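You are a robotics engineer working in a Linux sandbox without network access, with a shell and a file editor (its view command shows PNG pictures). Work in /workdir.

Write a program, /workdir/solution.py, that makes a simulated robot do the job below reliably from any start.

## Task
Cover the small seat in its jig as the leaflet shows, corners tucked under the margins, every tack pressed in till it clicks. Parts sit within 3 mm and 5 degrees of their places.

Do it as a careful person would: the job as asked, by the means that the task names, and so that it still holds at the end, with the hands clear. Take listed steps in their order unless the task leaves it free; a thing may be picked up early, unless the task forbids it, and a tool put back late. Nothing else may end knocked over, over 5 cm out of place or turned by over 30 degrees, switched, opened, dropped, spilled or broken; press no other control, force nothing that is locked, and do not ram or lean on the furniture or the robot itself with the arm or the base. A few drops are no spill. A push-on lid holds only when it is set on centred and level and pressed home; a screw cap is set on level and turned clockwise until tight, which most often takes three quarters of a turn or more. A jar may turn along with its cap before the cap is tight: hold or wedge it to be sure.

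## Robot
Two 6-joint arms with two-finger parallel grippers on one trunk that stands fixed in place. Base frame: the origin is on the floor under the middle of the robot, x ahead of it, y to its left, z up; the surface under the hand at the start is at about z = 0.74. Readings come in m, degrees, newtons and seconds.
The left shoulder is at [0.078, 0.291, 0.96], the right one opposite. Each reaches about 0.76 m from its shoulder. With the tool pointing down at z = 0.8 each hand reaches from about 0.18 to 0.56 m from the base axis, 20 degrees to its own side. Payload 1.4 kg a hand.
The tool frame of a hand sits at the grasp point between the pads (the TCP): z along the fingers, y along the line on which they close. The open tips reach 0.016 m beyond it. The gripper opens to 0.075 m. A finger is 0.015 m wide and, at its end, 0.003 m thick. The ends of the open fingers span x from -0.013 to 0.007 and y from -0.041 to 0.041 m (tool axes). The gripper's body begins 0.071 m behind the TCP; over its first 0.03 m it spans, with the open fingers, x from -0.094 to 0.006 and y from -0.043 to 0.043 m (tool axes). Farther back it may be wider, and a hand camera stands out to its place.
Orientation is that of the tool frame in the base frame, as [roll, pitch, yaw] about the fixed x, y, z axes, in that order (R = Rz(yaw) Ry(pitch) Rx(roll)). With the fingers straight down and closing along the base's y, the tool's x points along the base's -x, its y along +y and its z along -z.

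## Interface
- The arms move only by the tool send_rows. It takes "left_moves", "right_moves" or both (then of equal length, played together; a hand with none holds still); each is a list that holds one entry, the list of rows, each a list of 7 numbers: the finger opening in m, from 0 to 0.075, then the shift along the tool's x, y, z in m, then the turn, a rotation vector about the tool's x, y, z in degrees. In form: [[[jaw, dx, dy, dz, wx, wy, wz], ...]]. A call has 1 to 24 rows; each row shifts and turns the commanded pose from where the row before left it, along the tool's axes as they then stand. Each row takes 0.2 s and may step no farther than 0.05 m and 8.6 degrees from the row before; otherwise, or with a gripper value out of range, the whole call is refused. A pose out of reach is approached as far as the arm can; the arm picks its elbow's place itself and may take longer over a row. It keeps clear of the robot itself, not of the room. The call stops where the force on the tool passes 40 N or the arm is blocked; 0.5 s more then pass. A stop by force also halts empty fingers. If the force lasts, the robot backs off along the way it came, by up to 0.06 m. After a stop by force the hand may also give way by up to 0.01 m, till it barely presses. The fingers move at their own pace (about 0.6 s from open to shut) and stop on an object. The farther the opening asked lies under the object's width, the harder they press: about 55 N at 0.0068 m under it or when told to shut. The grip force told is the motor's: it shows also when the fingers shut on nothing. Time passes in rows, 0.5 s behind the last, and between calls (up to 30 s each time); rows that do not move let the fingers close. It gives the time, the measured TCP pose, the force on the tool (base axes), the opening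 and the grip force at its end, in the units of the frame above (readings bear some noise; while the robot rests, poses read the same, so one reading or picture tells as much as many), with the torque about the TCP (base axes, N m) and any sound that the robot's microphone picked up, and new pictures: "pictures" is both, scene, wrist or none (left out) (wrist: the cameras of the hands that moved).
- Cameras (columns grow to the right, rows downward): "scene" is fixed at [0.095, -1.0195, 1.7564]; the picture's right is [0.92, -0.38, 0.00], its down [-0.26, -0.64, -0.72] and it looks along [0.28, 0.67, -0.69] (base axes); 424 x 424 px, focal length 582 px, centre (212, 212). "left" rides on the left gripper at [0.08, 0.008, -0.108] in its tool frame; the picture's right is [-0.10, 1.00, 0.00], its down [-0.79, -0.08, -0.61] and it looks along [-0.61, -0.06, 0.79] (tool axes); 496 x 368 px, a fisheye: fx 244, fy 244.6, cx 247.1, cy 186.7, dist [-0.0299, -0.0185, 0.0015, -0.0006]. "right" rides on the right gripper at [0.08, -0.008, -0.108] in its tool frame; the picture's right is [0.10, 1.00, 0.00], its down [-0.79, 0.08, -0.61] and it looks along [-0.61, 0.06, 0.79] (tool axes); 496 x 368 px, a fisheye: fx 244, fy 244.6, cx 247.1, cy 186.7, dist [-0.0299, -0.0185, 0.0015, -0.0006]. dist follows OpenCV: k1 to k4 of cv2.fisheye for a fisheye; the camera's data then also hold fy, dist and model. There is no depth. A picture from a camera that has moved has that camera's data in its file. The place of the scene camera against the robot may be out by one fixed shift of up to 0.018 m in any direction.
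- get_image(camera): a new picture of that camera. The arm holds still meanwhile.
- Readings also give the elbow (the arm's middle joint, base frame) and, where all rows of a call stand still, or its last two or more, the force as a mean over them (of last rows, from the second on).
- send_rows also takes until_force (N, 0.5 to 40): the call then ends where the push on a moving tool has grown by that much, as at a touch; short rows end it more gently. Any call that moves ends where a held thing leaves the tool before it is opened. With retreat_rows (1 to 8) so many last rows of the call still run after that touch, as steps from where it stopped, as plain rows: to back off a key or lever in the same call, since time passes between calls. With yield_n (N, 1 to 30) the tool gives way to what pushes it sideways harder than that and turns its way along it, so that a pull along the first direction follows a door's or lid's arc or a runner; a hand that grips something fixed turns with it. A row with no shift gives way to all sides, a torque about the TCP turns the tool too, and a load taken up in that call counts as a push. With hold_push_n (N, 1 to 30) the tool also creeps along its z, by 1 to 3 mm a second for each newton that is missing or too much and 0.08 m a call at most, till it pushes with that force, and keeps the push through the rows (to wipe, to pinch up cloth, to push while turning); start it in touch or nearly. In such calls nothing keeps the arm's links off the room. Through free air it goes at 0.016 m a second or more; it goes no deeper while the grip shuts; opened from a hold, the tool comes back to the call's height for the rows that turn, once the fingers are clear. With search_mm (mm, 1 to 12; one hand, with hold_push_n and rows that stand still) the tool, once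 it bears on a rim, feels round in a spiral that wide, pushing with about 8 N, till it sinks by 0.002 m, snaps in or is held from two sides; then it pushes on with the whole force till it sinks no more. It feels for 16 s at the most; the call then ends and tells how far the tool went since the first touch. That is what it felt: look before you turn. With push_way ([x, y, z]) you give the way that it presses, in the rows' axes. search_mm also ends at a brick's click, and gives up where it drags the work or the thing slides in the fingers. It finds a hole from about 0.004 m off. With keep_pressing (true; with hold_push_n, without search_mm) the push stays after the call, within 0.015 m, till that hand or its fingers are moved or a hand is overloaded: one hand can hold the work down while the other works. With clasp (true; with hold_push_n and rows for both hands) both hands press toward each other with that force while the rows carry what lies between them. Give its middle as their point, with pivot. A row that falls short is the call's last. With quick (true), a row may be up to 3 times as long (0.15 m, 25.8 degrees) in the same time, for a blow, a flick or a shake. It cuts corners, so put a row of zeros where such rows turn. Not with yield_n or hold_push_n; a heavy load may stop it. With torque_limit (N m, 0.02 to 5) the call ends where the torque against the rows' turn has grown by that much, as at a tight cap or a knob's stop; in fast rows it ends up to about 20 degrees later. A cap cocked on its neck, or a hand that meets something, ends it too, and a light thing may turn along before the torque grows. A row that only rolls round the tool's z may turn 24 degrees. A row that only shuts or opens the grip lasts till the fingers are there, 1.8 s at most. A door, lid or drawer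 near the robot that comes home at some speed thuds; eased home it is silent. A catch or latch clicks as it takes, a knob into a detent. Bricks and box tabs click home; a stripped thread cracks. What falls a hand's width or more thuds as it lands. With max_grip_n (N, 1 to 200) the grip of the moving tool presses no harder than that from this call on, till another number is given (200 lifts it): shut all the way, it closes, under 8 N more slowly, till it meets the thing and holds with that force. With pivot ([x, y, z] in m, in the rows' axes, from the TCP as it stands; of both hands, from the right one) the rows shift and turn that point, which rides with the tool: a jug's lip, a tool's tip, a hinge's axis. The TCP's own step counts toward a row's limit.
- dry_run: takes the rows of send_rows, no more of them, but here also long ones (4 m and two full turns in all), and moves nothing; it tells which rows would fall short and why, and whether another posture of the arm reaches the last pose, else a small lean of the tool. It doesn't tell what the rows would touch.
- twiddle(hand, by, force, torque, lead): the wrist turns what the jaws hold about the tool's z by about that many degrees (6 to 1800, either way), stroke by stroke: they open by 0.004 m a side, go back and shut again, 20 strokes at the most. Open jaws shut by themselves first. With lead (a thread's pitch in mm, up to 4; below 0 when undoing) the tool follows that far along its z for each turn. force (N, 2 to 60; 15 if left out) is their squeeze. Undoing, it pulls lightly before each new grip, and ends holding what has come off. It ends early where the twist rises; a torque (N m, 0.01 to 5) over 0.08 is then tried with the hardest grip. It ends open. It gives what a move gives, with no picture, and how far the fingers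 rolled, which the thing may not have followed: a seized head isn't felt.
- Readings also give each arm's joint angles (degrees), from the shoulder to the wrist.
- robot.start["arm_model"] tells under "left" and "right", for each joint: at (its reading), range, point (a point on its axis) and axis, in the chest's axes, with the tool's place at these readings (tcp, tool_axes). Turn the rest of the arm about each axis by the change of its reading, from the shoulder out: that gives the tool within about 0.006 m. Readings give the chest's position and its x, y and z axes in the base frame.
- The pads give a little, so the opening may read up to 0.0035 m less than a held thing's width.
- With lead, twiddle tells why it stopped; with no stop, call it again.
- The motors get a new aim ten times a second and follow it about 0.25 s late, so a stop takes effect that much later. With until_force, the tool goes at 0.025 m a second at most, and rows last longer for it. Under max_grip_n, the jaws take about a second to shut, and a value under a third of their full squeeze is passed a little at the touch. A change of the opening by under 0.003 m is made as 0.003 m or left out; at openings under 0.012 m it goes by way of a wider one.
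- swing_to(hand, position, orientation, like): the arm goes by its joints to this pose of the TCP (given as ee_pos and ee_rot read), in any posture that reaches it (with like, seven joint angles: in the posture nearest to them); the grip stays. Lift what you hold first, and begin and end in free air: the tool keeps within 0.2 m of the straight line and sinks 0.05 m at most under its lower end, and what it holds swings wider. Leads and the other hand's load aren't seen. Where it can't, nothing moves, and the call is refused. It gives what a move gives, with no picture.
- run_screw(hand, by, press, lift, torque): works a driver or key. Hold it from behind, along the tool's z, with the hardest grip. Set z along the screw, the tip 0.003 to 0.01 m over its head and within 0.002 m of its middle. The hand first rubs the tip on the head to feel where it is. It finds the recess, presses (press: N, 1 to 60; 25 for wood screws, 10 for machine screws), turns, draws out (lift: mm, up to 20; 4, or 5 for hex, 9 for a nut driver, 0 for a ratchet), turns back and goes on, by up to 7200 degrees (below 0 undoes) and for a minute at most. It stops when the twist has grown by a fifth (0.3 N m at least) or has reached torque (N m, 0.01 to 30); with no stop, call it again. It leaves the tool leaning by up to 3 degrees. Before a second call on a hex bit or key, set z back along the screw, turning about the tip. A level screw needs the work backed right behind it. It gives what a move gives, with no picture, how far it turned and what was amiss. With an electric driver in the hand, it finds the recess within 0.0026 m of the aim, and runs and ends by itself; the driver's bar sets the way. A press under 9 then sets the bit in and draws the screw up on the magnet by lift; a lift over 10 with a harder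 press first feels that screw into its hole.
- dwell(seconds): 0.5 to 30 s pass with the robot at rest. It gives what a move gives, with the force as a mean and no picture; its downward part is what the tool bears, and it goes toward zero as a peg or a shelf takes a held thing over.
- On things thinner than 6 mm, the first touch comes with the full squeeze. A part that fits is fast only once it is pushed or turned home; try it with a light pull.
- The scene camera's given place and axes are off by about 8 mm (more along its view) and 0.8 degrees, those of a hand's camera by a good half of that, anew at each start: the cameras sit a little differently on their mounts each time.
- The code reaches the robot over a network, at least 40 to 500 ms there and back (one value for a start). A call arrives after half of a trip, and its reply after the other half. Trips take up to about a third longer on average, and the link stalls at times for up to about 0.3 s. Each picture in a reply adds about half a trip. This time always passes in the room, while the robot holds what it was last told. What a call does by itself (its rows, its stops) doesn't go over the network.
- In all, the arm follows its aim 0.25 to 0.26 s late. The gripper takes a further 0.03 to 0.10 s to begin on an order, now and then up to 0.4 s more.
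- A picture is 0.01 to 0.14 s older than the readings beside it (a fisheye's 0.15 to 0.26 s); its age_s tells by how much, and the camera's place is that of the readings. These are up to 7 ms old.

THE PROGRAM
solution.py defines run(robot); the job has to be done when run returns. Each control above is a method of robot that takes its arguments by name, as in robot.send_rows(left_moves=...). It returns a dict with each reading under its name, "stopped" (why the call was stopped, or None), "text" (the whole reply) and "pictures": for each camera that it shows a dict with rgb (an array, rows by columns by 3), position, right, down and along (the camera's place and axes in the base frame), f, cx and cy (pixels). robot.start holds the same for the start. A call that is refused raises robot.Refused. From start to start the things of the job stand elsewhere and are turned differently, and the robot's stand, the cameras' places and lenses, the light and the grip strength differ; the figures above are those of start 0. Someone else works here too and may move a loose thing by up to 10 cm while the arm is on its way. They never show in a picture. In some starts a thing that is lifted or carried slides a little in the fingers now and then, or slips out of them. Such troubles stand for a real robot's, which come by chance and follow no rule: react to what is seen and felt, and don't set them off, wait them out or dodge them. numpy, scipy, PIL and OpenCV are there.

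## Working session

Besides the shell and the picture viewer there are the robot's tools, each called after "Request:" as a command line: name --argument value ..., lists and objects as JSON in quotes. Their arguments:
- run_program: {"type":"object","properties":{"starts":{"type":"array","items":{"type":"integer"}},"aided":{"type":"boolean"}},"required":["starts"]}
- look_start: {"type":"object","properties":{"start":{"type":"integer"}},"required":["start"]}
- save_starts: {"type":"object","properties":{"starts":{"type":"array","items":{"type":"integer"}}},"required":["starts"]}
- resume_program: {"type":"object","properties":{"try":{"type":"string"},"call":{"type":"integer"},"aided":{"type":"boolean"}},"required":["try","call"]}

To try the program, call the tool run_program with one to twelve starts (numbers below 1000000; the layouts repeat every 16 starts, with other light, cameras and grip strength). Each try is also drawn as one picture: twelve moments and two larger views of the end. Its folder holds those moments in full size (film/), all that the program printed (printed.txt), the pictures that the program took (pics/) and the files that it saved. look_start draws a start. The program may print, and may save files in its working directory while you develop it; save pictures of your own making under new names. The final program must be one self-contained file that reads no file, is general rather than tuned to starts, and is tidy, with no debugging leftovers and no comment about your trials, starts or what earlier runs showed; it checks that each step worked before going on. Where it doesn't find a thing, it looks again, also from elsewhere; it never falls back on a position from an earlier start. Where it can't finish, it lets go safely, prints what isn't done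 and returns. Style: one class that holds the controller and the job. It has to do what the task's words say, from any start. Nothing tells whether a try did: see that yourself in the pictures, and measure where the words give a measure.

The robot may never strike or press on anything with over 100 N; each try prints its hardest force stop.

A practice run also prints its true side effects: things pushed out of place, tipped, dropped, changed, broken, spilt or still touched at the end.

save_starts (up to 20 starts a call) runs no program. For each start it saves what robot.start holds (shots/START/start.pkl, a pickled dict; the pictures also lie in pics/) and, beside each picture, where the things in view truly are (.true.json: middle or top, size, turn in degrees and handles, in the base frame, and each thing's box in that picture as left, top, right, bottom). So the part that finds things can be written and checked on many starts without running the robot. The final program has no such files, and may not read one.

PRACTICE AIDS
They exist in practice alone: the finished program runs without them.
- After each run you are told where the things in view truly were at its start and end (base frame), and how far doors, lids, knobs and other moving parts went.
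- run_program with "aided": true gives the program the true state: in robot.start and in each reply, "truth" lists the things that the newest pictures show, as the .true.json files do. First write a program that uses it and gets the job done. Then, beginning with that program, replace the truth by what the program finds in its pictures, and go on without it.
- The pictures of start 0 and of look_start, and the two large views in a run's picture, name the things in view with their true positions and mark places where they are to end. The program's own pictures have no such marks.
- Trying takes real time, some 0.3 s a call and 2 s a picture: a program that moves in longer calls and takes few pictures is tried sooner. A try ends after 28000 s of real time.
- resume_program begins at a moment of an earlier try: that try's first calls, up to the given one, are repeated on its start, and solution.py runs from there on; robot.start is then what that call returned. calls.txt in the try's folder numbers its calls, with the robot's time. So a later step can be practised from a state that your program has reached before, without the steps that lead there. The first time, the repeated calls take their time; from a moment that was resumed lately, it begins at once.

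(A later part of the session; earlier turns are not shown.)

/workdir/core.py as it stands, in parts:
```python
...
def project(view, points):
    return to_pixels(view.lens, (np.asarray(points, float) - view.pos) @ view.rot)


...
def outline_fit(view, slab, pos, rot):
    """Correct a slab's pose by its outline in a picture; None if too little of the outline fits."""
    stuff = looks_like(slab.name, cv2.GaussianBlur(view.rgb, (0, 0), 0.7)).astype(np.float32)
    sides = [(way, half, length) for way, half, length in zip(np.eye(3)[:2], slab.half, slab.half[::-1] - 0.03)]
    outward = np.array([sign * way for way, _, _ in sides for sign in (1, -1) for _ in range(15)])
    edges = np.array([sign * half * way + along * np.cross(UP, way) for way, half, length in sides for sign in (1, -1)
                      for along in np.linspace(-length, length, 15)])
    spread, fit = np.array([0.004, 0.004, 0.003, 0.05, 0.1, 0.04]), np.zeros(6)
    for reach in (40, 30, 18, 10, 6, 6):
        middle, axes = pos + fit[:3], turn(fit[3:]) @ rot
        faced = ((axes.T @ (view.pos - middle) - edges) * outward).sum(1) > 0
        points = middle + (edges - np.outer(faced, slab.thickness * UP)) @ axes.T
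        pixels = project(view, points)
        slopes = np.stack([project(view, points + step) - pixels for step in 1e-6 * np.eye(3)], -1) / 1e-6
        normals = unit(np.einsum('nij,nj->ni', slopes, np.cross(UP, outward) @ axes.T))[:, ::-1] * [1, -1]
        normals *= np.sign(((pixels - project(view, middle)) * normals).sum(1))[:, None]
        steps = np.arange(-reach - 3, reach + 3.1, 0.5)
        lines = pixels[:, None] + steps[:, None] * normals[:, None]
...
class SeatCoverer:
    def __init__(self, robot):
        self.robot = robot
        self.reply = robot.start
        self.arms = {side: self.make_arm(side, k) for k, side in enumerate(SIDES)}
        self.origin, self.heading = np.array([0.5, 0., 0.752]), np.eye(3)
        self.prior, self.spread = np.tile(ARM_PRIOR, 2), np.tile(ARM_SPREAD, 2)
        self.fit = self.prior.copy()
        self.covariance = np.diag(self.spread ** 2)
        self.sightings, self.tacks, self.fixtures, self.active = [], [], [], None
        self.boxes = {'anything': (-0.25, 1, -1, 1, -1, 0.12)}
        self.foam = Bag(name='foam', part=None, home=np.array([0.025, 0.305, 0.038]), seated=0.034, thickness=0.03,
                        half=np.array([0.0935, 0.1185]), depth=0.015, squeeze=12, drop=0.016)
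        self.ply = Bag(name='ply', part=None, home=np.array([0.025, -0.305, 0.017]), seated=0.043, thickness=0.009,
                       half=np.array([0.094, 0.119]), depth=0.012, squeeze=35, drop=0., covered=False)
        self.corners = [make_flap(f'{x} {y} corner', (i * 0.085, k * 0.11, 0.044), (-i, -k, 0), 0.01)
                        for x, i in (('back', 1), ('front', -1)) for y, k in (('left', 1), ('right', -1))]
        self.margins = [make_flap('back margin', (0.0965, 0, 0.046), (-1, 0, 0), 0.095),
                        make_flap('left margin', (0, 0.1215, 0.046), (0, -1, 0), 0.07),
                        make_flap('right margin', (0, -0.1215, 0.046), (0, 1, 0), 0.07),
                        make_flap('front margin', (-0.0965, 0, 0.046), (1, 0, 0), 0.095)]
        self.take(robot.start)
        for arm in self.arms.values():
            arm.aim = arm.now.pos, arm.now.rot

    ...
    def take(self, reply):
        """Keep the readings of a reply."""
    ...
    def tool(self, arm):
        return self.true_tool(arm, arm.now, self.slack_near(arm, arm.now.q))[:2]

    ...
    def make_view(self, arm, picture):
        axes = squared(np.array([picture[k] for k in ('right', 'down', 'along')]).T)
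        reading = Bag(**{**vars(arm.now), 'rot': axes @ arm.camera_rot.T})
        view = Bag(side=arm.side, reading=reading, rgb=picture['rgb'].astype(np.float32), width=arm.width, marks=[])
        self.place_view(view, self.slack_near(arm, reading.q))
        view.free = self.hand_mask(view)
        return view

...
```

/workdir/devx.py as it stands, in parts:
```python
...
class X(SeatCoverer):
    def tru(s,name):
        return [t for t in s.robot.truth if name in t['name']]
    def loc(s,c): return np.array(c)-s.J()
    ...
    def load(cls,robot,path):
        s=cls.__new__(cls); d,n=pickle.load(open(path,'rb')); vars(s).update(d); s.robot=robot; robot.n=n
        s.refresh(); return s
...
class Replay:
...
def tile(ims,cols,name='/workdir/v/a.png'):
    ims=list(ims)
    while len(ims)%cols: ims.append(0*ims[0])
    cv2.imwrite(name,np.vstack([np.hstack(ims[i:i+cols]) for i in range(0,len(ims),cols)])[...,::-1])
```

```bash
cd /workdir; cat devx.py; cat solution.py; cat so.sh; cat t16.py; cat lg.py; cat runs/012_start14/solution.py
```

```text
import sys, pickle, os, traceback
sys.path.insert(0,'/workdir')
from core import *
np.set_printoptions(precision=4,suppress=True,linewidth=200)
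class Rec:
    "records calls"
    def __init__(s,robot):
        s.r=robot; s.start=robot.start; s.Refused=robot.Refused; s.log=[('start',{},robot.start)]; s.n=0; s.truth=robot.start.get('truth')
    def __getattr__(s,name):
        def f(**k):
            r=getattr(s.r,name)(**k); s.n+=1; s.log.append((name,k,r))
            if 'truth' in r: s.truth=r['truth']
            return r
        return f
OUT=None
def say(*a):
    global OUT
    if OUT is None: OUT=open('out.txt','w')
    print(*a,file=OUT,flush=True)
class X(SeatCoverer):
    def tru(s,name):
        return [t for t in s.robot.truth if name in t['name']]
    def loc(s,c): return np.array(c)-s.J()
    def rep(s,arm,tag=''):
        p,R=s.tool(arm); r=s.reply
        extra=[l for l in r['text'].split('\n') if not l.startswith(('left','right','chest','time_s'))]
        say(f'#{s.robot.n}',tag,'t',r['time_s'],'p',np.round(p*1000,1),'lag',np.round((arm.now.pos-arm.aim[0])*1000,1),'F',arm.force,'w',arm.width,r[arm.side+'_grip_force'],*extra)
    def flaps(s): say('   flaps',{t['name'].replace(' linen',''):t['now'] for t in s.tru('linen') if 'now' in t})
    def save(s,name):
        d={k:v for k,v in vars(s).items() if k!='robot'}
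        for v in s.sightings: v.rgb=None
        pickle.dump((d,s.robot.n),open(name+'.pkl','wb')); say('CHECKPOINT',name,s.robot.n)
    @classmethod
    def load(cls,robot,path):
        s=cls.__new__(cls); d,n=pickle.load(open(path,'rb')); vars(s).update(d); s.robot=robot; robot.n=n
        s.refresh(); return s
    def refresh(s):
        f=SeatCoverer.__new__(SeatCoverer); f.robot=Bag(start=pickle.load(open('/workdir/runs/015_start0/log.pkl','rb'))[0][2]); SeatCoverer.__init__(f,f.robot)
        for k,v in vars(f).items():
            if not hasattr(s,k): setattr(s,k,v)
        for n in ('foam','ply'):
            for k,v in vars(getattr(f,n)).items():
                if k not in ('part','covered'): setattr(getattr(s,n),k,v)
        for n,a in f.arms.items():
            for k,v in vars(a).items():
                if not hasattr(s.arms[n],k): setattr(s.arms[n],k,v)
    def snap(s,side): return s.robot.get_image(camera=side)
    def learn(s,v,m):
        arm=s.arms[v.side]; p0=s.tool(arm)[0]; n=SeatCoverer.learn(s,v,m)
        if VERB[0]: say('   look',v.side,len(m),n,'jump',np.round((s.tool(arm)[0]-p0)*1000,1))
        return n
    def slabs(s):
        if s.robot.truth: say('      truth',[(t['name'][:9],np.round((np.array(t['centre'])-s.J())*1000).tolist(),t['yaw'],t['tilt']) for t in s.tru('foam')+s.tru('ply')],{t['name'].replace(' linen',''):t['now'] for t in s.tru('linen') if abs(t.get('now',-35)+35)>1})
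    def J(s):
        c=np.array([[x,y,0.752] for x in (0.46,0.51,0.56) for y in (0.02,-0.03,-0.08,-0.13,-0.18)])
        return c[np.linalg.norm(c-s.origin,axis=1).argmin()]
VERB=[1]
def main(robot,f):
    rec=Rec(robot)
    try: f(rec)
    except Exception: say(traceback.format_exc()); print('EXC')
    finally: pickle.dump(rec.log,open('log.pkl','wb'))
def cam_at(s,arm,cam,R):
    return np.array(cam)-R@arm.camera_pos,R

def draw_tacks(s,views,found,name,K=3):
    ims=[]
    for v,ts in zip(views,found):
        for t in ts:
            c=project(v,t.head); x,y=int(c[0]),int(c[1]); r=30
            im=cv2.getRectSubPix(v.rgb,(2*r+1,2*r+1),(x,y)); im=cv2.resize((255*(im/255)**0.7).astype(np.uint8),None,fx=K,fy=K,interpolation=cv2.INTER_CUBIC)
            e1=unit(np.cross(t.axis,[0.3,0.2,1])); e2=np.cross(t.axis,e1); A=np.linspace(0,2*np.pi,24)[:,None]
            f=lambda P:((project(v,P)-[x-r,y-r]+0.5)*K-0.5).round().astype(np.int32)
            for k in (-1,1):
                for u in f(t.head+k*HEAD_HALF*t.axis+HEAD_RADIUS*(np.cos(A)*e1+np.sin(A)*e2)): cv2.circle(im,tuple(map(int,u)),0,(255,0,0))
            cv2.polylines(im,[f(t.head+np.outer([HEAD_HALF,PIN_END],t.axis))],False,(255,0,0))
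            cv2.putText(im,'%.2f %d %d %d'%(t.score,*(t.head*1000).round()),(0,10),0,0.4,(255,255,0)); ims.append(im)
    while len(ims)%10: ims.append(0*ims[0])
    cv2.imwrite(name,np.vstack([np.hstack(ims[i:i+10]) for i in range(0,len(ims),10)])[...,::-1])

class Replay:
    "plays the replies of a logged run back"
    class Refused(Exception): pass
    def __init__(s,run):
        s.log=pickle.load(open(f'/workdir/runs/{run}/log.pkl','rb')); s.start=s.log[0][2]; s.i=0; s.n=0; s.truth=s.start.get('truth')
    def __getattr__(s,name):
        if name.startswith('__'): raise AttributeError(name)
        def f(**k):
            s.i+=1; s.n+=1
            if s.i>=len(s.log): raise StopIteration
            r=s.log[s.i][2]; s.truth=r.get('truth',s.truth); return r
        return f
def show_marks(s,v,marks=None):
    im=(255*(v.rgb/255)**0.8).astype(np.uint8).copy()
    for m in (v.marks if marks is None else marks): cv2.circle(im,tuple(int(round(u)) for u in m[2]),5,(255,0,0),1)
    return im
def tile(ims,cols,name='/workdir/v/a.png'):
    ims=list(ims)
    while len(ims)%cols: ims.append(0*ims[0])
    cv2.imwrite(name,np.vstack([np.hstack(ims[i:i+cols]) for i in range(0,len(ims),cols)])[...,::-1])
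import sys; sys.path.insert(0,'/workdir')
from devx import *
def job(r):
    s=X(r); s.find_jig(); VERB[0]=0
    s.survey(); VERB[0]=1
    s.save('surveyed')
    s.seat_slab(s.foam); s.foam.part=None; s.save('foam')
    s.seat_slab(s.ply); s.save('ply')
def run(robot): main(robot,job)
#!/bin/bash
# show out.txt of runs from a checkpoint on
for d in runs/$1_start*; do echo "== $d"; sed -n "/CHECKPOINT ${2:-surveyed}/,\$p" $d/out.txt | grep -v '^  File\|^    [a-z~^]\|^Trace\|^ *[~^]*$' | cut -c1-${3:-200}; done
from devx import *
import devx,core
devx.OUT=open('/dev/null','w')
for run,side,calls in (('018_start0','left',(29,30,35)),('018_start0','right',(46,47,52)),('018_start1','left',(31,32,37)),('018_start1','right',(48,49,52,61,62,67)),('015_start4','right',(36,37))):
    rp=Replay(run); s=X.load(rp,f'runs/{run}/surveyed.pkl'); a=s.arms[side]
    for c in calls:
        r=rp.log[c][2]; s.take(r); rp.truth=r['truth']; v=s.make_view(a,r['pictures'][side])
        slab=s.ply if a.width<0.029 and r[side+'_grip_force']>20 else s.foam
        p,R=s.tool(a); q=outline_fit(v,slab,p+[0.005,0,-0.002 if slab is s.foam else -0.005],np.eye(3))
        t=s.tru(slab.name)[0]
        print(run,c,slab.name,None if q is None else (((q[0]-q[1][:,2]*slab.thickness/2)*1000).round(1),np.degrees(rotvec(q[1])).round(1)),(s.loc(t['centre'])*1000).round(),t['yaw']+90,t['tilt'])
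s=X.load(rp,'runs/018_start4/surveyed.pkl')
for a in s.arms.values():
  o=[]
  for yaw,pitch,roll,z in ((0,0,0,0.03),(0,20,0,0.13),(0,40,0,0.05),(40,30,0,0.1),(-40,30,10,0.1),(90,0,30,0.05),(0,55,0,0.06)):
    for r in np.arange(0.78,0.3,-0.002):
        foot=s.heading.T@(a.points[0]-s.origin); p=np.r_[foot[:2]+[r,0],z]; R=attitude(yaw,pitch,roll)
        if s.stretch(a,p,R)<0.56 and s.reaches(a,p,R,0): o.append((round(r,3),s.stretch(a,p,R).round(4))); break
  print(np.array(o).T)
import pickle,sys,numpy as np
L=pickle.load(open(f'runs/{sys.argv[1]}/log.pkl','rb'))
a,b=int(sys.argv[2]),int(sys.argv[3]) if len(sys.argv)>3 else 9999
for i,(n,k,r) in enumerate(L):
    if not a<=i<=b: continue
    side='left' if 'left_moves' in k else 'right'
    rows=np.array(k.get(side+'_moves',[[[0]*7]])[0])
    extra=[l for l in r['text'].split('\n') if not l.startswith(('left','right','chest','time_s'))]
    print(i,side[0],len(rows),'jaw',rows[-1,0].round(3),(rows[:,1:4].sum(0)*1000).round(1),'|',r['time_s'],(np.array(r[side+'_ee_pos'])*1000).round(1).tolist(),r[side+'_ee_rot'],'F',r[side+'_contact_force'],'w',r[side+'_width'],r[side+'_grip_force'],*([r[side+'_joint angles']] if len(sys.argv)>4 else []),list(r.get('pictures',{})),*extra)
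import sys; sys.path.insert(0,'/workdir')
from devx import *
import time
def job(r):
    s=X.load(r,'/workdir/runs/008_start14/surveyed.pkl'); L,A=s.arms['left'],s.arms['right']
    s.travel(L,s.loc((0.25,0.48,1.0)),attitude(40,0))
    def near(p):
        t=min(s.tru('tack'),key=lambda t:np.linalg.norm(s.loc(t['centre'])-p)); say('   truth',np.round(s.loc(t['centre'])*1000),t['tilt'],t['yaw'])
    def find(views,p):
        v=views[0]; px=min(s.spot_tacks(v),key=lambda q:np.linalg.norm(q-project(v,p))); t=s.fit_tack(views,px)
        say('   tack',np.round(t.head*1000,1),round(bearing(t.axis)),t.axis[2].round(2),t.score.round(2),'mid',np.round((t.head+0.007*t.axis)*1000,1)); near(t.head); return t
    def overhead(p,yaw):
        s.travel(A,*s.vantage(A,np.array([p[0],p[1],0.])),jaw=0.05,rest=1,pictures='wrist'); return s.look(A)
    def take(g,t,v0,force=25):
        s.travel(A,g.pos+[0,0,0.025],g.rot,jaw=g.jaw,rest=1,pictures='wrist'); v=s.look(A)
        t2=find([v,v0],t.head); g.pos=g.pos+t2.head-t.head
        s.move(A,(g.pos+[0,0,0.006],g.rot),step=0.01,rest=1); s.settle(A,g.pos+[0,0,0.006],g.rot); s.rep(A,'over')
        s.nudge(A,g.pos-s.tool(A)[0],step=0.004,rest=1); s.rep(A,'down'); say('   want',np.round(g.pos*1000,1))
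        s.grip(A,0,force,pictures='wrist'); s.rep(A,'grip'); s.look(A); p,R=s.tool(A)
        held=Bag(head=R.T@(t2.head-p),axis=R.T@t2.axis); say('   held',held.head,held.axis)
        s.tacks=[k for k in s.tacks if k is not t]
        s.nudge(A,[0,0,0.025],rest=1,pictures='wrist'); s.rep(A,'lift'); s.look(A); near(t2.head+[0,0,0.025])
        return held
    v=overhead((-0.17,-0.2),0)
    s.tacks=[t for t in (s.fit_tack([v],p) for p in s.spot_tacks(v)) if t is not None and t.score>0.6 and t.head[0]<-0.1]
    say([np.round(t.head*1000) for t in s.tacks])
    for n,p in enumerate([(-0.173,-0.137,0.008),(-0.228,-0.118,-0.004),(-0.195,-0.288,0.008)]):
        p=np.array(p); v=overhead(p,20); t=find([v],p)
        s.tacks=[k for k in s.tacks if np.linalg.norm(k.head-t.head)>0.012]+[t]
        t0=time.time(); G=sorted(s.grasps(t),key=lambda g:-g.merit); 
        def plan():
            for g in G:
                if not s.reaches(A,g.pos,g.rot): continue
                held=Bag(head=g.rot.T@(t.head-g.pos),axis=g.rot.T@t.axis)
                for place in s.lay_bys(A):
                    if s.lay_down(A,held,place): return g,place
        g,place=plan(); spot=place.head; say(place)
        say('grasp',len(G),g,time.time()-t0)
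        h=take(g,t,v)
        P,Rp=s.lay_down(A,h,place)
        s.travel(A,P+[0,0,0.02],Rp,rest=1,pictures='wrist'); s.look(A); s.move(A,(P+[0,0,0.0005],Rp),step=0.006,rest=1); s.rep(A,'put'); say('   want',P)
        s.grip(A,0.026); s.nudge(A,[0,0,0.03],rest=1,pictures='wrist'); v=s.look(A); t=find([v],spot); s.tacks.append(t)
        g=s.steep_grasp(A,t,-1); say('steep',s.clearance(g.pos,g.rot,g.jaw,0))
        h=take(g,t,v)
        hole=RACK_HOLES[9-n]; P,R=s.stand_pose(A,h,hole)
        say('rack',R@h.axis,s.clearance(P-[0,0,0.011],R,0.016,0.015))
        s.travel(A,P+[0,0,0.012],R,rest=1,pictures='wrist'); s.look(A); s.move(A,(P+[0,0,0.004],R),rest=1); s.settle(A,P+[0,0,0.004],R); s.rep(A,'over hole'); say('   want',P); near(hole)
        s.nudge(A,[0,0,-0.015],step=0.003,rest=1,pictures='wrist'); s.rep(A,'in'); near(hole)
        s.grip(A,0.026); s.nudge(A,[0,0,0.03],rest=1,pictures='wrist'); s.look(A); near(hole)
        v=overhead(hole,0); t=find([v],hole+[0,0,0.006]); s.tacks.append(t)
    s.save('end')
def run(robot): main(robot,job)
```

View /workdir/start0/pics/000_scene.png

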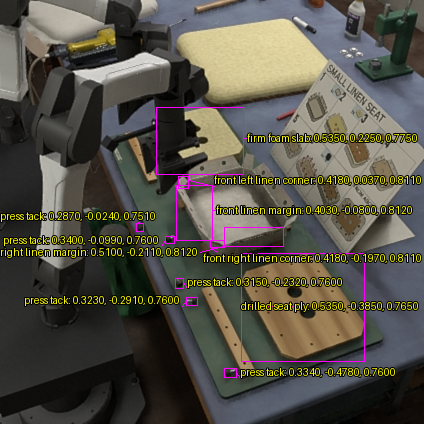

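```bash
cd /workdir; ls runs/018_start0 runs/018_start0/film; ./so.sh 018 surveyed 220 | head -80; python3 t16.py; nproc; free -g
```

```text
runs/018_start0:
calls.txt
film
film.png
foam.pkl
log.pkl
out.txt
pics
ply.pkl
printed.txt
solution.py
surveyed.pkl

runs/018_start0/film:
00_0s.png
01_11s.png
02_24s.png
03_43s.png
04_57s.png
05_71s.png
06_82s.png
07_97s.png
08_108s.png
09_129s.png
10_146s.png
11_161s.png
== runs/018_start0
CHECKPOINT surveyed 24
#24 found [0.0249 0.3053 0.0378 0.0001 0.     0.0015] t 73.0 p [-28.2  39.8 143.4] lag [1.2 0.2 3.3] F [0.5921 0.6078 0.5   ] w 0.0751 0.2
      truth [('firm foam', [25.0, 305.0, 23.0], -90.0, 0), ('drilled s', [25.0, -305.0, 13.0], -90.0, 0)] {}
#24 plan left [33.  0.] 0.05 t 73.0 p [-28.2  39.8 143.4] lag [1.2 0.2 3.3] F [0.5921 0.6078 0.5   ] w 0.0751 0.2
   look left 5 5 jump [0.2 0.  0.6]
#28 gripped t 85.2 p [ 20.7 305.4  37.1] lag [ 0.7 -0.  -0.1] F [ 0.0946 -0.6009  0.4   ] w 0.0331 12.5
#29 lifted t 87.3 p [ 18.7 305.7 121.3] lag [-2.   0.3 -6.2] F [-1.1009 -0.0901 -1.5   ] w 0.0331 12.6
      truth [('firm foam', [23.0, 306.0, 107.0], -90.0, 1), ('drilled s', [25.0, -305.0, 13.0], -90.0, 0)] {}
#30 over t 90.9 p [ -3.4   1.2 125.7] lag [ 0.3 -0.3 -1.6] F [-3.8593  4.5349 -0.7   ] w 0.0331 12.0
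      truth [('firm foam', [-2.0, 2.0, 112.0], -90.0, 0), ('drilled s', [25.0, -305.0, 13.0], -90.0, 0)] {}
#35 above t 102.5 p [-6.   0.1 81.8] lag [-2.   1.5 -3.7] F [ 0.009  1.    -0.4  ] w 0.0331 11.6
      truth [('firm foam', [-3.0, 1.0, 68.0], -90.0, 0), ('drilled s', [25.0, -305.0, 13.0], -90.0, 0)] {'front margin': -42.2, 'left margin': -36.8}
#36 down t 107.0 p [-4.6 -0.4 49.9] lag [-0.9  1.2 -3. ] F [-0.2991  0.1027 -0.2   ] w 0.0328 11.1
      truth [('firm foam', [-1.0, 1.0, 36.0], -90.0, 1), ('drilled s', [25.0, -305.0, 13.0], -90.0, 0)] {'front margin': -42.2, 'left margin': -36.9}
   look right 11 11 jump [-0.3  0.2 -0.6]
#41 found [ 0.0008  0.0003  0.0332 -0.0014  0.      0.0006] t 121.8 p [ -5.8   5.7 117.5] lag [-0.9  1.6 -0.6] F [-1.2981  0.2117  0.3   ] w 0.0751 0.0
      truth [('firm foam', [0.0, 1.0, 19.0], -90.0, 0), ('drilled s', [25.0, -305.0, 13.0], -90.0, 0)] {'front margin': -42.2}
CHECKPOINT foam 41
#41 found [ 0.0251 -0.305   0.0169 -0.0011  0.0028 -0.0004] t 121.8 p [ -5.8   5.7 117.5] lag [-0.9  1.6 -0.6] F [-1.2981  0.2117  0.3   ] w 0.0751 0.0
      truth [('firm foam', [0.0, 1.0, 19.0], -90.0, 0), ('drilled s', [25.0, -305.0, 13.0], -90.0, 0)] {'front margin': -42.2}
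#41 plan right [22.  0.] 0.043 t 121.8 p [ -5.8   5.7 117.5] lag [-0.9  1.6 -0.6] F [-1.2981  0.2117  0.3   ] w 0.0751 0.0
   look right 14 14 jump [-0.1 -1.  -0.1]
#45 gripped t 134.4 p [  20.  -304.5   21.5] lag [ 0.6  0.2 -0.1] F [ 1.2927 -0.8117  0.6   ] w 0.0284 29.3
#46 lifted t 136.4 p [  12.4 -303.3  100.3] lag [ -7.6   1.7 -11.5] F [-1.59    1.1144 -2.5   ] w 0.0284 28.9
      truth [('firm foam', [0.0, 1.0, 19.0], -90.0, 0), ('drilled s', [17.0, -303.0, 90.0], -90.0, 2)] {'front margin': -42.2}
#47 over t 139.9 p [-11.2   0.1 104.5] lag [-5.7  1.  -7.2] F [-1.5053 -0.5865 -2.5   ] w 0.0284 28.0
      truth [('firm foam', [0.0, 1.0, 19.0], -90.0, 0), ('drilled s', [-7.0, 1.0, 95.0], -90.0, 1)] {'front margin': -42.2, 'left margin': -36.9}
#52 above t 151.6 p [-6.  -0.5 65.8] lag [-7.1 -2.  -8.7] F [-1.4062 -0.6874 -1.9   ] w 0.0281 31.8
      truth [('firm foam', [-1.0, 1.0, 19.0], -90.0, 0), ('drilled s', [-2.0, 0.0, 56.0], -90.0, 2)] {'front margin': -60.0, 'left margin': -36.9, 'front right corner': -38.5, 'front left corner': -45.7}
#53 down t 156.1 p [-3.9  0.9 49.8] lag [-5.1 -0.9 -6.5] F [-0.7054 -0.5937 -2.    ] w 0.0278 31.0
      truth [('firm foam', [1.0, 1.0, 19.0], -90.0, 0), ('drilled s', [0.0, 1.0, 39.0], -90.0, 0)] {'front margin': -60.0, 'left margin': -36.9, 'front right corner': -38.5, 'front left corner': -45.8}
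   look right 19 18 jump [-0.1 -0.7  0. ]
#56 found [ 0.0002  0.0007  0.0435 -0.0014  0.0029 -0.0035] t 160.7 p [ -6.1   5.9 127.4] lag [-0.5  0.9 -0.3] F [ 0.2964 -0.4027 -0.8   ] w 0.0748 0.1
      truth [('firm foam', [1.0, 1.0, 19.0], -90.0, 0), ('drilled s', [0.0, 1.0, 38.0], -90.0, 0)] {'front margin': -60.0}
CHECKPOINT ply 56
== runs/018_start1
CHECKPOINT surveyed 24
#24 found [ 0.0248  0.3052  0.038  -0.0001  0.     -0.0035] t 76.2 p [-30.1  40.6 145.1] lag [-0.3  0.3  4.3] F [ 0.0007 -0.1    -0.3   ] w 0.0749 0.1
      truth [('firm foam', [25.0, 305.0, 23.0], -90.0, 0), ('drilled s', [25.0, -305.0, 13.0], -90.0, 0)] {}
#24 plan left [37.  0.] 0.05 t 76.2 p [-30.1  40.6 145.1] lag [-0.3  0.3  4.3] F [ 0.0007 -0.1    -0.3   ] w 0.0749 0.1
   look left 6 6 jump [-0.4  0.1  0. ]
#30 gripped t 93.2 p [ 21.3 304.7  38.1] lag [ 0.1 -0.3  0.5] F [ 0.1    -0.0014  0.3   ] w 0.0336 11.0
#31 lifted t 95.4 p [ 17.8 305.3 120.7] lag [-3.5 -0.  -7.6] F [ 3.9053  0.3443 -0.8   ] w 0.0307 9.7
      truth [('firm foam', [25.0, 305.0, 104.0], -90.0, 6), ('drilled s', [25.0, -305.0, 13.0], -90.0, 0)] {}
#32 over t 99.0 p [ -6.9   1.1 126.3] lag [-2.7  0.4 -1.8] F [-0.6728  1.9098  0.    ] w 0.0307 9.7
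      truth [('firm foam', [-1.0, 0.0, 111.0], -90.0, 7), ('drilled s', [25.0, -305.0, 13.0], -90.0, 0)] {}
#37 above t 111.0 p [-5.1  0.3 81.7] lag [-3.8  1.6 -5.6] F [ 0.3014  0.0957 -1.2   ] w 0.0307 9.3
      truth [('firm foam', [1.0, 0.0, 65.0], -90.0, 6), ('drilled s', [25.0, -305.0, 13.0], -90.0, 0)] {}
#38 down t 115.7 p [-3.5 -1.2 59.1] lag [-2.3  0.8  3.5] F [ 1.4898 -0.7214  1.5   ] w 0.0286 7.7 heard: thud
      truth [('firm foam', [5.0, -1.0, 41.0], -91.0, 14), ('drilled s', [25.0, -305.0, 12.0], -90.0, 0)] {'back margin': -60.0}
   look right 12 12 jump [-1.9  2.8 -0.6]
#42 found [-0.0008 -0.0001  0.0516  0.0009 -0.2443 -0.0072] t 130.1 p [-30.7  -7.4 133.6] lag [ 0.9 -0.7  2.4] F [5.2452 3.1254 2.1   ] w 0.0749 0.1
      truth [('firm foam', [2.0, -1.0, 38.0], -90.0, 12), ('drilled s', [25.0, -305.0, 13.0], -90.0, 0)] {'back margin': -60.0}
#42 plan right [28.  0.] 0.05 t 130.1 p [-30.7  -7.4 133.6] lag [ 0.9 -0.7  2.4] F [5.2452 3.1254 2.1   ] w 0.0749 0.1
   look right 8 8 jump [-0.2 -0.2 -0.2]
#47 gripped t 144.6 p [-6.3  0.8 50.5] lag [0.3 0.2 0.4] F [0.0086 0.5999 0.3   ] w 0.0322 9.3
#48 lifted t 146.5 p [ -9.   -0.3 118. ] lag [-2.9 -0.9 -9.5] F [-2.4255 -1.7655 -1.9   ] w 0.0322 8.6
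      truth [('firm foam', [-1.0, -2.0, 105.0], -90.0, 11), ('drilled s', [25.0, -305.0, 13.0], -90.0, 0)] {'back margin': -60.0}
#49 over t 148.2 p [ -5.5   0.1 129. ] lag [0.2 0.1 1.4] F [ 1.7113  0.7756 -0.5   ] w 0.0322 8.7
      truth [('firm foam', [0.0, 0.0, 115.0], -90.0, 2), ('drilled s', [25.0, -305.0, 13.0], -90.0, 0)] {'back margin': -60.0}
#52 above t 155.1 p [-5.4  0.2 81.7] lag [-1.4 -1.  -1.4] F [-1.4884  0.8213 -1.5   ] w 0.0319 8.6
      truth [('firm foam', [-1.0, -1.0, 67.0], -90.0, 2), ('drilled s', [25.0, -305.0, 13.0], -90.0, 0)] {'back margin': -60.0}
#53 down t 159.8 p [-6.3 -0.7 46.8] lag [-2.2 -1.5 -4.1] F [-1.4013 -0.08    0.    ] w 0.0319 7.7
      truth [('firm foam', [-2.0, -1.0, 32.0], -90.0, 2), ('drilled s', [25.0, -305.0, 13.0], -90.0, 0)] {'back margin': -60.0}
   look right 14 12 jump [ 0.9 -0.1  0.5]
#56 found [-0.0009 -0.0003  0.0338 -0.0008 -0.      0.0012] t 165.0 p [-29.3  -7.2 130.8] lag [ 0.5  0.7 -1.5] F [ 0.6999 -0.01   -0.4   ] w 0.0749 0.1
      truth [('firm foam', [-2.0, -1.0, 19.0], -90.0, 0), ('drilled s', [25.0, -305.0, 13.0], -90.0, 0)] {'back margin': -60.0}
CHECKPOINT foam 56
#56 found [ 0.0251 -0.3051  0.017  -0.0015  0.0009 -0.0004] t 165.0 p [-29.3  -7.2 130.8] lag [ 0.5  0.7 -1.5] F [ 0.6999 -0.01   -0.4   ] w 0.0749 0.1
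      truth [('firm foam', [-2.0, -1.0, 19.0], -90.0, 0), ('drilled s', [25.0, -305.0, 13.0], -90.0, 0)] {'back margin': -60.0}
#56 plan right [28.  0.] 0.043 t 165.0 p [-29.3  -7.2 130.8] lag [ 0.5  0.7 -1.5] F [ 0.6999 -0.01   -0.4   ] w 0.0749 0.1
   look right 10 10 jump [-0.1 -1.6 -0.5]
#60 gripped t 177.4 p [  19.7 -305.    21.2] lag [1.  0.  1.1] F [-1.0985  0.1157 -0.7   ] w 0.0288 32.3
#61 lifted t 179.5 p [  12.  -305.2   97.8] lag [ -7.9  -0.4 -13.2] F [-0.7028 -0.19   -3.8   ] w 0.0286 31.9
      truth [('firm foam', [-2.0, -1.0, 19.0], -90.0, 0), ('drilled s', [17.0, -304.0, 88.0], -90.0, 2)] {'back right corner': -55.6, 'back margin': -60.0}
#62 over t 183.3 p [-11.   -3.  103.3] lag [-5.5 -2.5 -7.8] F [-7.7578 -3.9896 -2.2   ] w 0.0286 32.2
      truth [('firm foam', [-2.0, -1.0, 19.0], -90.0, 0), ('drilled s', [-6.0, -3.0, 94.0], -90.0, 2)] {'back margin': -60.0}
#67 above t 195.4 p [-6.5  0.6 65.1] lag [ -6.4  -3.5 -11.6] F [ 1.0042  0.2857 -2.1   ] w 0.0281 29.8
      truth [('firm foam', [-2.0, -1.0, 19.0], -90.0, 0), ('drilled s', [-1.0, 1.0, 55.0], -90.0, 1)] {'front margin': -60.0, 'back margin': -60.0, 'left margin': -36.1, 'right margin': -57.4, 'front right corner': -43.6
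018_start0 29 foam (array([ 19.3, 307.3, 115.6]), array([4.3, 1.6, 1.3])) [ 23. 306. 107.] 0.0 1
018_start0 30 foam (array([ -1.7,   2.6, 117.7]), array([3.4, 1.6, 1.3])) [ -2.   2. 112.] 0.0 0
018_start0 35 foam (array([ 0.5,  3. , 67.9]), array([ 0. ,  0.2, -0.2])) [-3.  1. 68.] 0.0 0
018_start0 46 ply (array([  16.9, -301.9,   92.3]), array([ 0. ,  3.1, -0.2])) [  17. -303.   90.] 0.0 2
018_start0 47 ply (array([-6. ,  1.1, 95.4]), array([-0.8,  1.1,  0. ])) [-7.  1. 95.] 0.0 1
018_start0 52 ply (array([-1. ,  0.7, 56.8]), array([-0.2,  2.3, -0.2])) [-2.  0. 56.] 0.0 2
018_start1 31 foam (array([ 17. , 306.9, 115.6]), array([4.5, 0.6, 1.5])) [ 25. 305. 104.] 0.0 6
018_start1 32 foam (array([  1.1,   1.7, 110.2]), array([ 0.3, -6.6, -0.4])) [ -1.   0. 111.] 0.0 7
018_start1 37 foam (array([ 5. ,  0.4, 65.6]), array([-0.9, -5.4, -0.9])) [ 1.  0. 65.] 0.0 6
018_start1 48 foam (array([  1.3,  -3.2, 105.1]), array([ -0. , -10.9,  -0.5])) [ -1.  -2. 105.] 0.0 11
018_start1 49 foam (array([  1.3,  -1.2, 114.3]), array([0.9, 1.8, 0.3])) [  0.   0. 115.] 0.0 2
018_start1 52 foam (array([ 1.5,  1.2, 67.4]), array([0.4, 2.5, 0.2])) [-1. -1. 67.] 0.0 2
018_start1 61 ply (array([  17.4, -301.6,   88.7]), array([-0.3,  2.8, -0.3])) [  17. -304.   88.] 0.0 2
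018_start1 62 ply (array([-4.5, -3.3, 93.7]), array([-0.5,  2.2,  0.2])) [-6. -3. 94.] 0.0 2
018_start1 67 ply (array([ 0.7,  0.6, 55.5]), array([-0.7, -0.4,  0.2])) [-1.  1. 55.] 0.0 1
015_start4 36 foam (array([ 29.4, 307.3, 105.4]), array([1.6, 1.4, 1.3])) [ 26. 305. 105.] 0.0 1
015_start4 37 foam (array([ -5.1,   1. , 111.8]), array([3.7, 4.4, 5.9])) [  1.  -1. 107.] -1.0 2
[[0.484  0.546  0.65   0.578  0.55   0.648  0.702 ]
 [0.5119 0.5119 0.5121 0.5114 0.5121 0.5121 0.5109]]
[[0.484  0.548  0.65   0.578  0.55   0.65   0.704 ]
 [0.5119 0.5138 0.5121 0.5114 0.5121 0.514  0.5129]]
2
               total        used        free      shared  buff/cache   available
Mem:               3           0           3           0           0           3
Swap:              0           0           0
```

```bash
cd /workdir; cat > t17.py <<'E'
from devx import *
import devx,core
devx.OUT=open('/dev/null','w')
ims=[]
for run,side,calls in (('018_start0','left',(29,35)),('018_start1','left',(31,37)),('018_start1','right',(49,)),('018_start0','right',(47,))):
    rp=Replay(run); s=X.load(rp,f'runs/{run}/surveyed.pkl'); a=s.arms[side]
    for c in calls:
        r=rp.log[c][2]; s.take(r); rp.truth=r['truth']; v=s.make_view(a,r['pictures'][side])
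        slab=s.ply if a.width<0.029 and r[side+'_grip_force']>20 else s.foam
        p,R=s.tool(a); q=outline_fit(v,slab,p+[0.005,0,-0.002 if slab is s.foam else -0.005],np.eye(3))
        t=s.tru(slab.name)[0]; c0=s.loc(t['centre'])
        K=1.5
        im=cv2.resize((255*(v.rgb/255)**0.8).astype(np.uint8),None,fx=K,fy=K,interpolation=cv2.INTER_CUBIC)
        def draw(pos,rot,col):
            for dz in (0,-slab.thickness):
                P=[[sx*slab.half[0],u,dz] for sx in (1,-1) for u in np.linspace(-.09,.09,19)]+[[u,sx*slab.half[1],dz] for sx in (1,-1) for u in np.linspace(-.06,.06,13)]
                for u in project(v,pos+np.array(P)@rot.T): cv2.circle(im,tuple(int(round((k+.5)*K-.5)) for k in u),1,col,-1)
        draw(*q,(255,0,0)); draw(c0+[0,0,slab.thickness/2],np.eye(3),(0,0,255))
        ims.append(im)
tile(ims,2)
print(t)
E
python3 t17.py
```

```text
{'name': 'drilled seat ply', 'centre': [0.503, -0.079, 0.847], 'size': [0.238, 0.188, 0.009], 'yaw': -90.0, 'tilt': 1, 'foot_top_z': [0.84, 0.854]}
```

View /workdir/v/a.png

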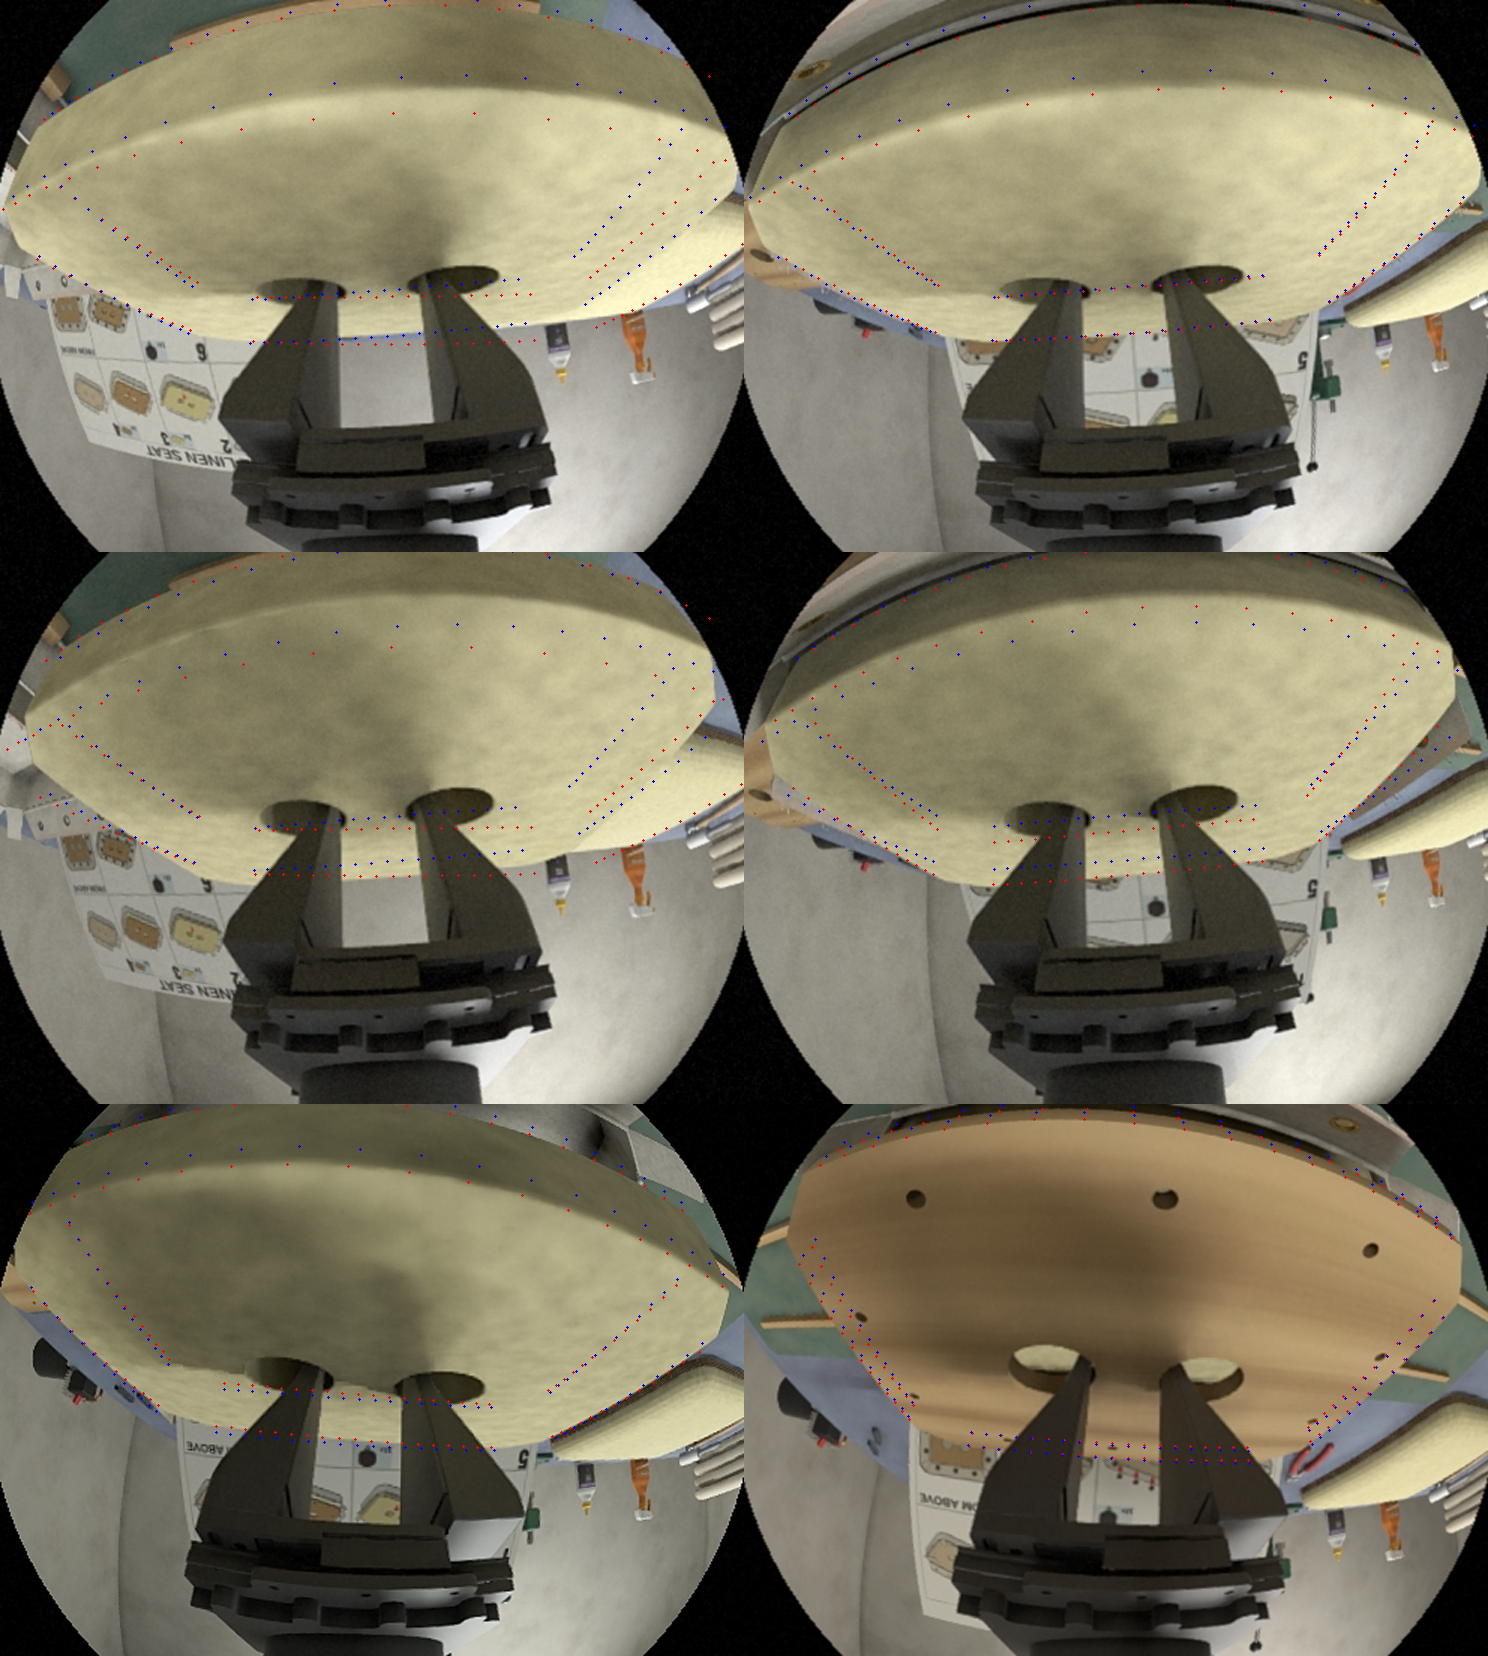

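```bash
cd /workdir; python3 - <<'E'
s=open('core.py').read()
s=s.replace("""    spread, fit = np.array([0.004, 0.004, 0.003, 0.05, 0.1, 0.04]), np.zeros(6)
    for reach in (40, 30, 18, 10, 6, 6):
""","""    fit = np.zeros(6)
    for reach in (40, 30, 18, 10, 6, 6):
        spread = np.array([0.004, 1e-5, 0.001, 1e-4, 0.1, 1e-4] if reach > 10 else [0.004, 0.001, 0.002, 0.005, 0.1, 0.01])
""")
s=s.replace("half=np.array([0.0935, 0.1185])","half=np.array([0.091, 0.1175])").replace("half=np.array([0.094, 0.119])","half=np.array([0.0935, 0.119])")
open('core.py','w').write(s)
E
sed -i '/^s=X.load(rp,.runs\/018_start4/,$d' t16.py; python3 t16.py
```

```text
018_start0 29 foam (array([ 21.3, 305.8, 107. ]), array([ 0.1,  1.2, -0.6])) [ 23. 306. 107.] 0.0 1
018_start0 30 foam (array([ -0.8,   2. , 112.2]), array([ 0.3,  0.4, -0.1])) [ -2.   2. 112.] 0.0 0
018_start0 35 foam (array([-2.1,  1.8, 68.3]), array([ 0.2,  0.1, -0.1])) [-3.  1. 68.] 0.0 0
018_start0 46 ply (array([  16.4, -302.9,   92.5]), array([ 0.2,  3. , -0.1])) [  17. -303.   90.] 0.0 2
018_start0 47 ply (array([-6.5, -0.5, 95.5]), array([-0.3,  0.9,  0.2])) [-7.  1. 95.] 0.0 1
018_start0 52 ply (array([-1.5,  0. , 56.9]), array([ 0. ,  2.2, -0.1])) [-2.  0. 56.] 0.0 2
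018_start1 31 foam (array([ 22.9, 304.5, 105. ]), array([ 0.1, -6. , -0.4])) [ 25. 305. 104.] 0.0 6
018_start1 32 foam (array([ -1.5,   1.8, 110.3]), array([ 0.2, -6.9, -0.4])) [ -1.   0. 111.] 0.0 7
018_start1 37 foam (array([ 2.3, -0.4, 66.1]), array([-0.5, -5.6, -0.3])) [ 1.  0. 65.] 0.0 6
018_start1 48 foam (array([ -0.8,  -2.8, 105.1]), array([ -0.1, -11. ,  -0.1])) [ -1.  -2. 105.] 0.0 11
018_start1 49 foam (array([ -1.3,   0.4, 114.8]), array([0.5, 1.5, 0.2])) [  0.   0. 115.] 0.0 2
018_start1 52 foam (array([-1.2,  0.6, 68. ]), array([0.4, 2.4, 0. ])) [-1. -1. 67.] 0.0 2
018_start1 61 ply (array([  17.1, -303.4,   88.6]), array([ 0. ,  2.7, -0. ])) [  17. -304.   88.] 0.0 2
018_start1 62 ply (array([-5. , -4.3, 93.6]), array([-0.2,  2.3,  0.4])) [-6. -3. 94.] 0.0 2
018_start1 67 ply (array([ 0.3, -0.7, 55.5]), array([-0.2, -0.6,  0.3])) [-1.  1. 55.] 0.0 1
015_start4 36 foam (array([ 20.8, 300. , 110.4]), array([-0.2,  2.8, -0. ])) [ 26. 305. 105.] 0.0 1
015_start4 37 foam None [  1.  -1. 107.] -1.0 2
```

```bash
cd /workdir; for r in 015 016 017 018; do ./so.sh $r surveyed 190 | grep -A9 'plan.*\[.* -\?[1-9][0-9]*\.\]\|== ' | grep -v look | head -40; done | grep -B0 -A8 'plan.*\[.* -\?[1-9][0-9]*\.\]'
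```

```text
(no output)
```

```bash
cd /workdir; grep -H ' plan ' runs/01[5-8]*/out.txt | cut -c1-110; ./so.sh 015 surveyed 200 | sed -n '/start4/,$p' | head -30; ./so.sh 018 surveyed 200 | sed -n '/start4/,$p' | head
```

```text
runs/018_start0/out.txt:#24 plan left [33.  0.] 0.05 t 73.0 p [-28.2  39.8 143.4] lag [1.2 0.2 3.3] F [0.5921 
runs/018_start0/out.txt:#41 plan right [22.  0.] 0.043 t 121.8 p [ -5.8   5.7 117.5] lag [-0.9  1.6 -0.6] F [-
runs/018_start1/out.txt:#24 plan left [37.  0.] 0.05 t 76.2 p [-30.1  40.6 145.1] lag [-0.3  0.3  4.3] F [ 0.0
runs/018_start1/out.txt:#42 plan right [28.  0.] 0.05 t 130.1 p [-30.7  -7.4 133.6] lag [ 0.9 -0.7  2.4] F [5.
runs/018_start1/out.txt:#56 plan right [28.  0.] 0.043 t 165.0 p [-29.3  -7.2 130.8] lag [ 0.5  0.7 -1.5] F [ 
runs/018_start1/out.txt:#71 plan right [28.  0.] 0.043 t 204.9 p [-29.5  -7.5 140.5] lag [ 0.8  0.  -1.2] F [0
runs/018_start4/out.txt:#26 plan right [45.      6.3508] 0.05 t 87.0 p [-239.9 -326.4  248.4] lag [-0.1 -0.7  
== runs/015_start4
CHECKPOINT surveyed 24
#24 found [0.0246 0.3053 0.0379 0.     0.     0.0006] t 79.2 p [-30.2  42.  141.8] lag [-0.6  2.1  1.3] F [ 0.2464  1.0145 -0.7   ] w 0.0751 0.2
      truth [('firm foam', [25.0, 305.0, 23.0], -90.0, 0), ('drilled s', [25.0, -305.0, 13.0], -90.0, 0)] {}
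   look right 4 4 jump [-2.6  2.6 -0. ]
#35 gripped t 106.3 p [ 19.3 305.7  45.3] lag [1.4 0.7 2.2] F [-0.8392 -1.3769 -0.4   ] w 0.0245 8.8
#36 lifted t 108.6 p [ 17.  304.3 127.9] lag [-1.8 -2.  -7.5] F [-0.9279 -0.9742 -0.9   ] w 0.0218 9.8
      truth [('firm foam', [26.0, 305.0, 105.0], -90.0, 1), ('drilled s', [25.0, -305.0, 13.0], -90.0, 0)] {}
   look right 1 1 jump [-0.2 -0.7 -0.3]
#39 over t 114.9 p [ -6.1  -0.9 134.8] lag [-2.7 -0.8 -8.2] F [ 0.7997 -0.0226 -0.1   ] w 0.0204 10.2
      truth [('firm foam', [2.0, 2.0, 112.0], -90.0, 0), ('drilled s', [25.0, -305.0, 13.0], -90.0, 0)] {}
#44 above t 121.7 p [-5.8 -1.  87.3] lag [-2.1 -2.  -5.7] F [-0.7025 -0.0802 -0.7   ] w 0.0201 10.1
      truth [('firm foam', [2.0, 1.0, 65.0], -91.0, 0), ('drilled s', [25.0, -305.0, 13.0], -90.0, 0)] {}
#45 down t 125.0 p [-2.8 -0.1 62.7] lag [ 3.1  0.9 20.3] F [-12.4854  -2.8487  14.8   ] w 0.0201 17.2 heard: thud
      truth [('firm foam', [9.0, 2.0, 41.0], -91.0, 14), ('drilled s', [25.0, -305.0, 12.0], -90.0, 0)] {'back margin': -60.0}
   look right 12 12 jump [-2.  -0.5  0.3]
#48 found [ 0.0004  0.0011  0.0547  0.      0.     -0.0064] t 133.5 p [  9.3   9.2 118.3] lag [ 1.  -0.9  0.2] F [-1.3966  0.1395  0.4   ] w 0.0751 0.0
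      truth [('firm foam', [2.0, 0.0, 41.0], -91.0, 14), ('drilled s', [25.0, -305.0, 13.0], -90.0, 0)] {'back margin': -60.0}
   look right 9 9 jump [-0.7 -0.5 -0.8]
core.Trouble: the foam isn't where it was
== runs/018_start4
CHECKPOINT surveyed 24
#24 found [0.0247 0.3053 0.0378 0.0001 0.     0.002 ] t 79.3 p [-31.3  40.6 142.1] lag [-1.3  1.1  2.3] F [-0.1062  1.9972 -0.4   ] w 0.0751 0.0
      truth [('firm foam', [25.0, 305.0, 23.0], -90.0, 0), ('drilled s', [25.0, -305.0, 13.0], -90.0, 0)] {}
#26 plan right [45.      6.3508] 0.05 t 87.0 p [-239.9 -326.4  248.4] lag [-0.1 -0.7  0.3] F [ 0.0918 -0.3026 -1.1   ] w 0.0751 0.0
   look right 4 4 jump [-3.1  2.5 -1. ]
#31 gripped t 103.8 p [ 21.5 306.1  39.3] lag [0.4 0.7 3.7] F [0.5272 0.9859 2.1   ] w 0.0337 8.7
core.Trouble: the foam has left the fingers
```

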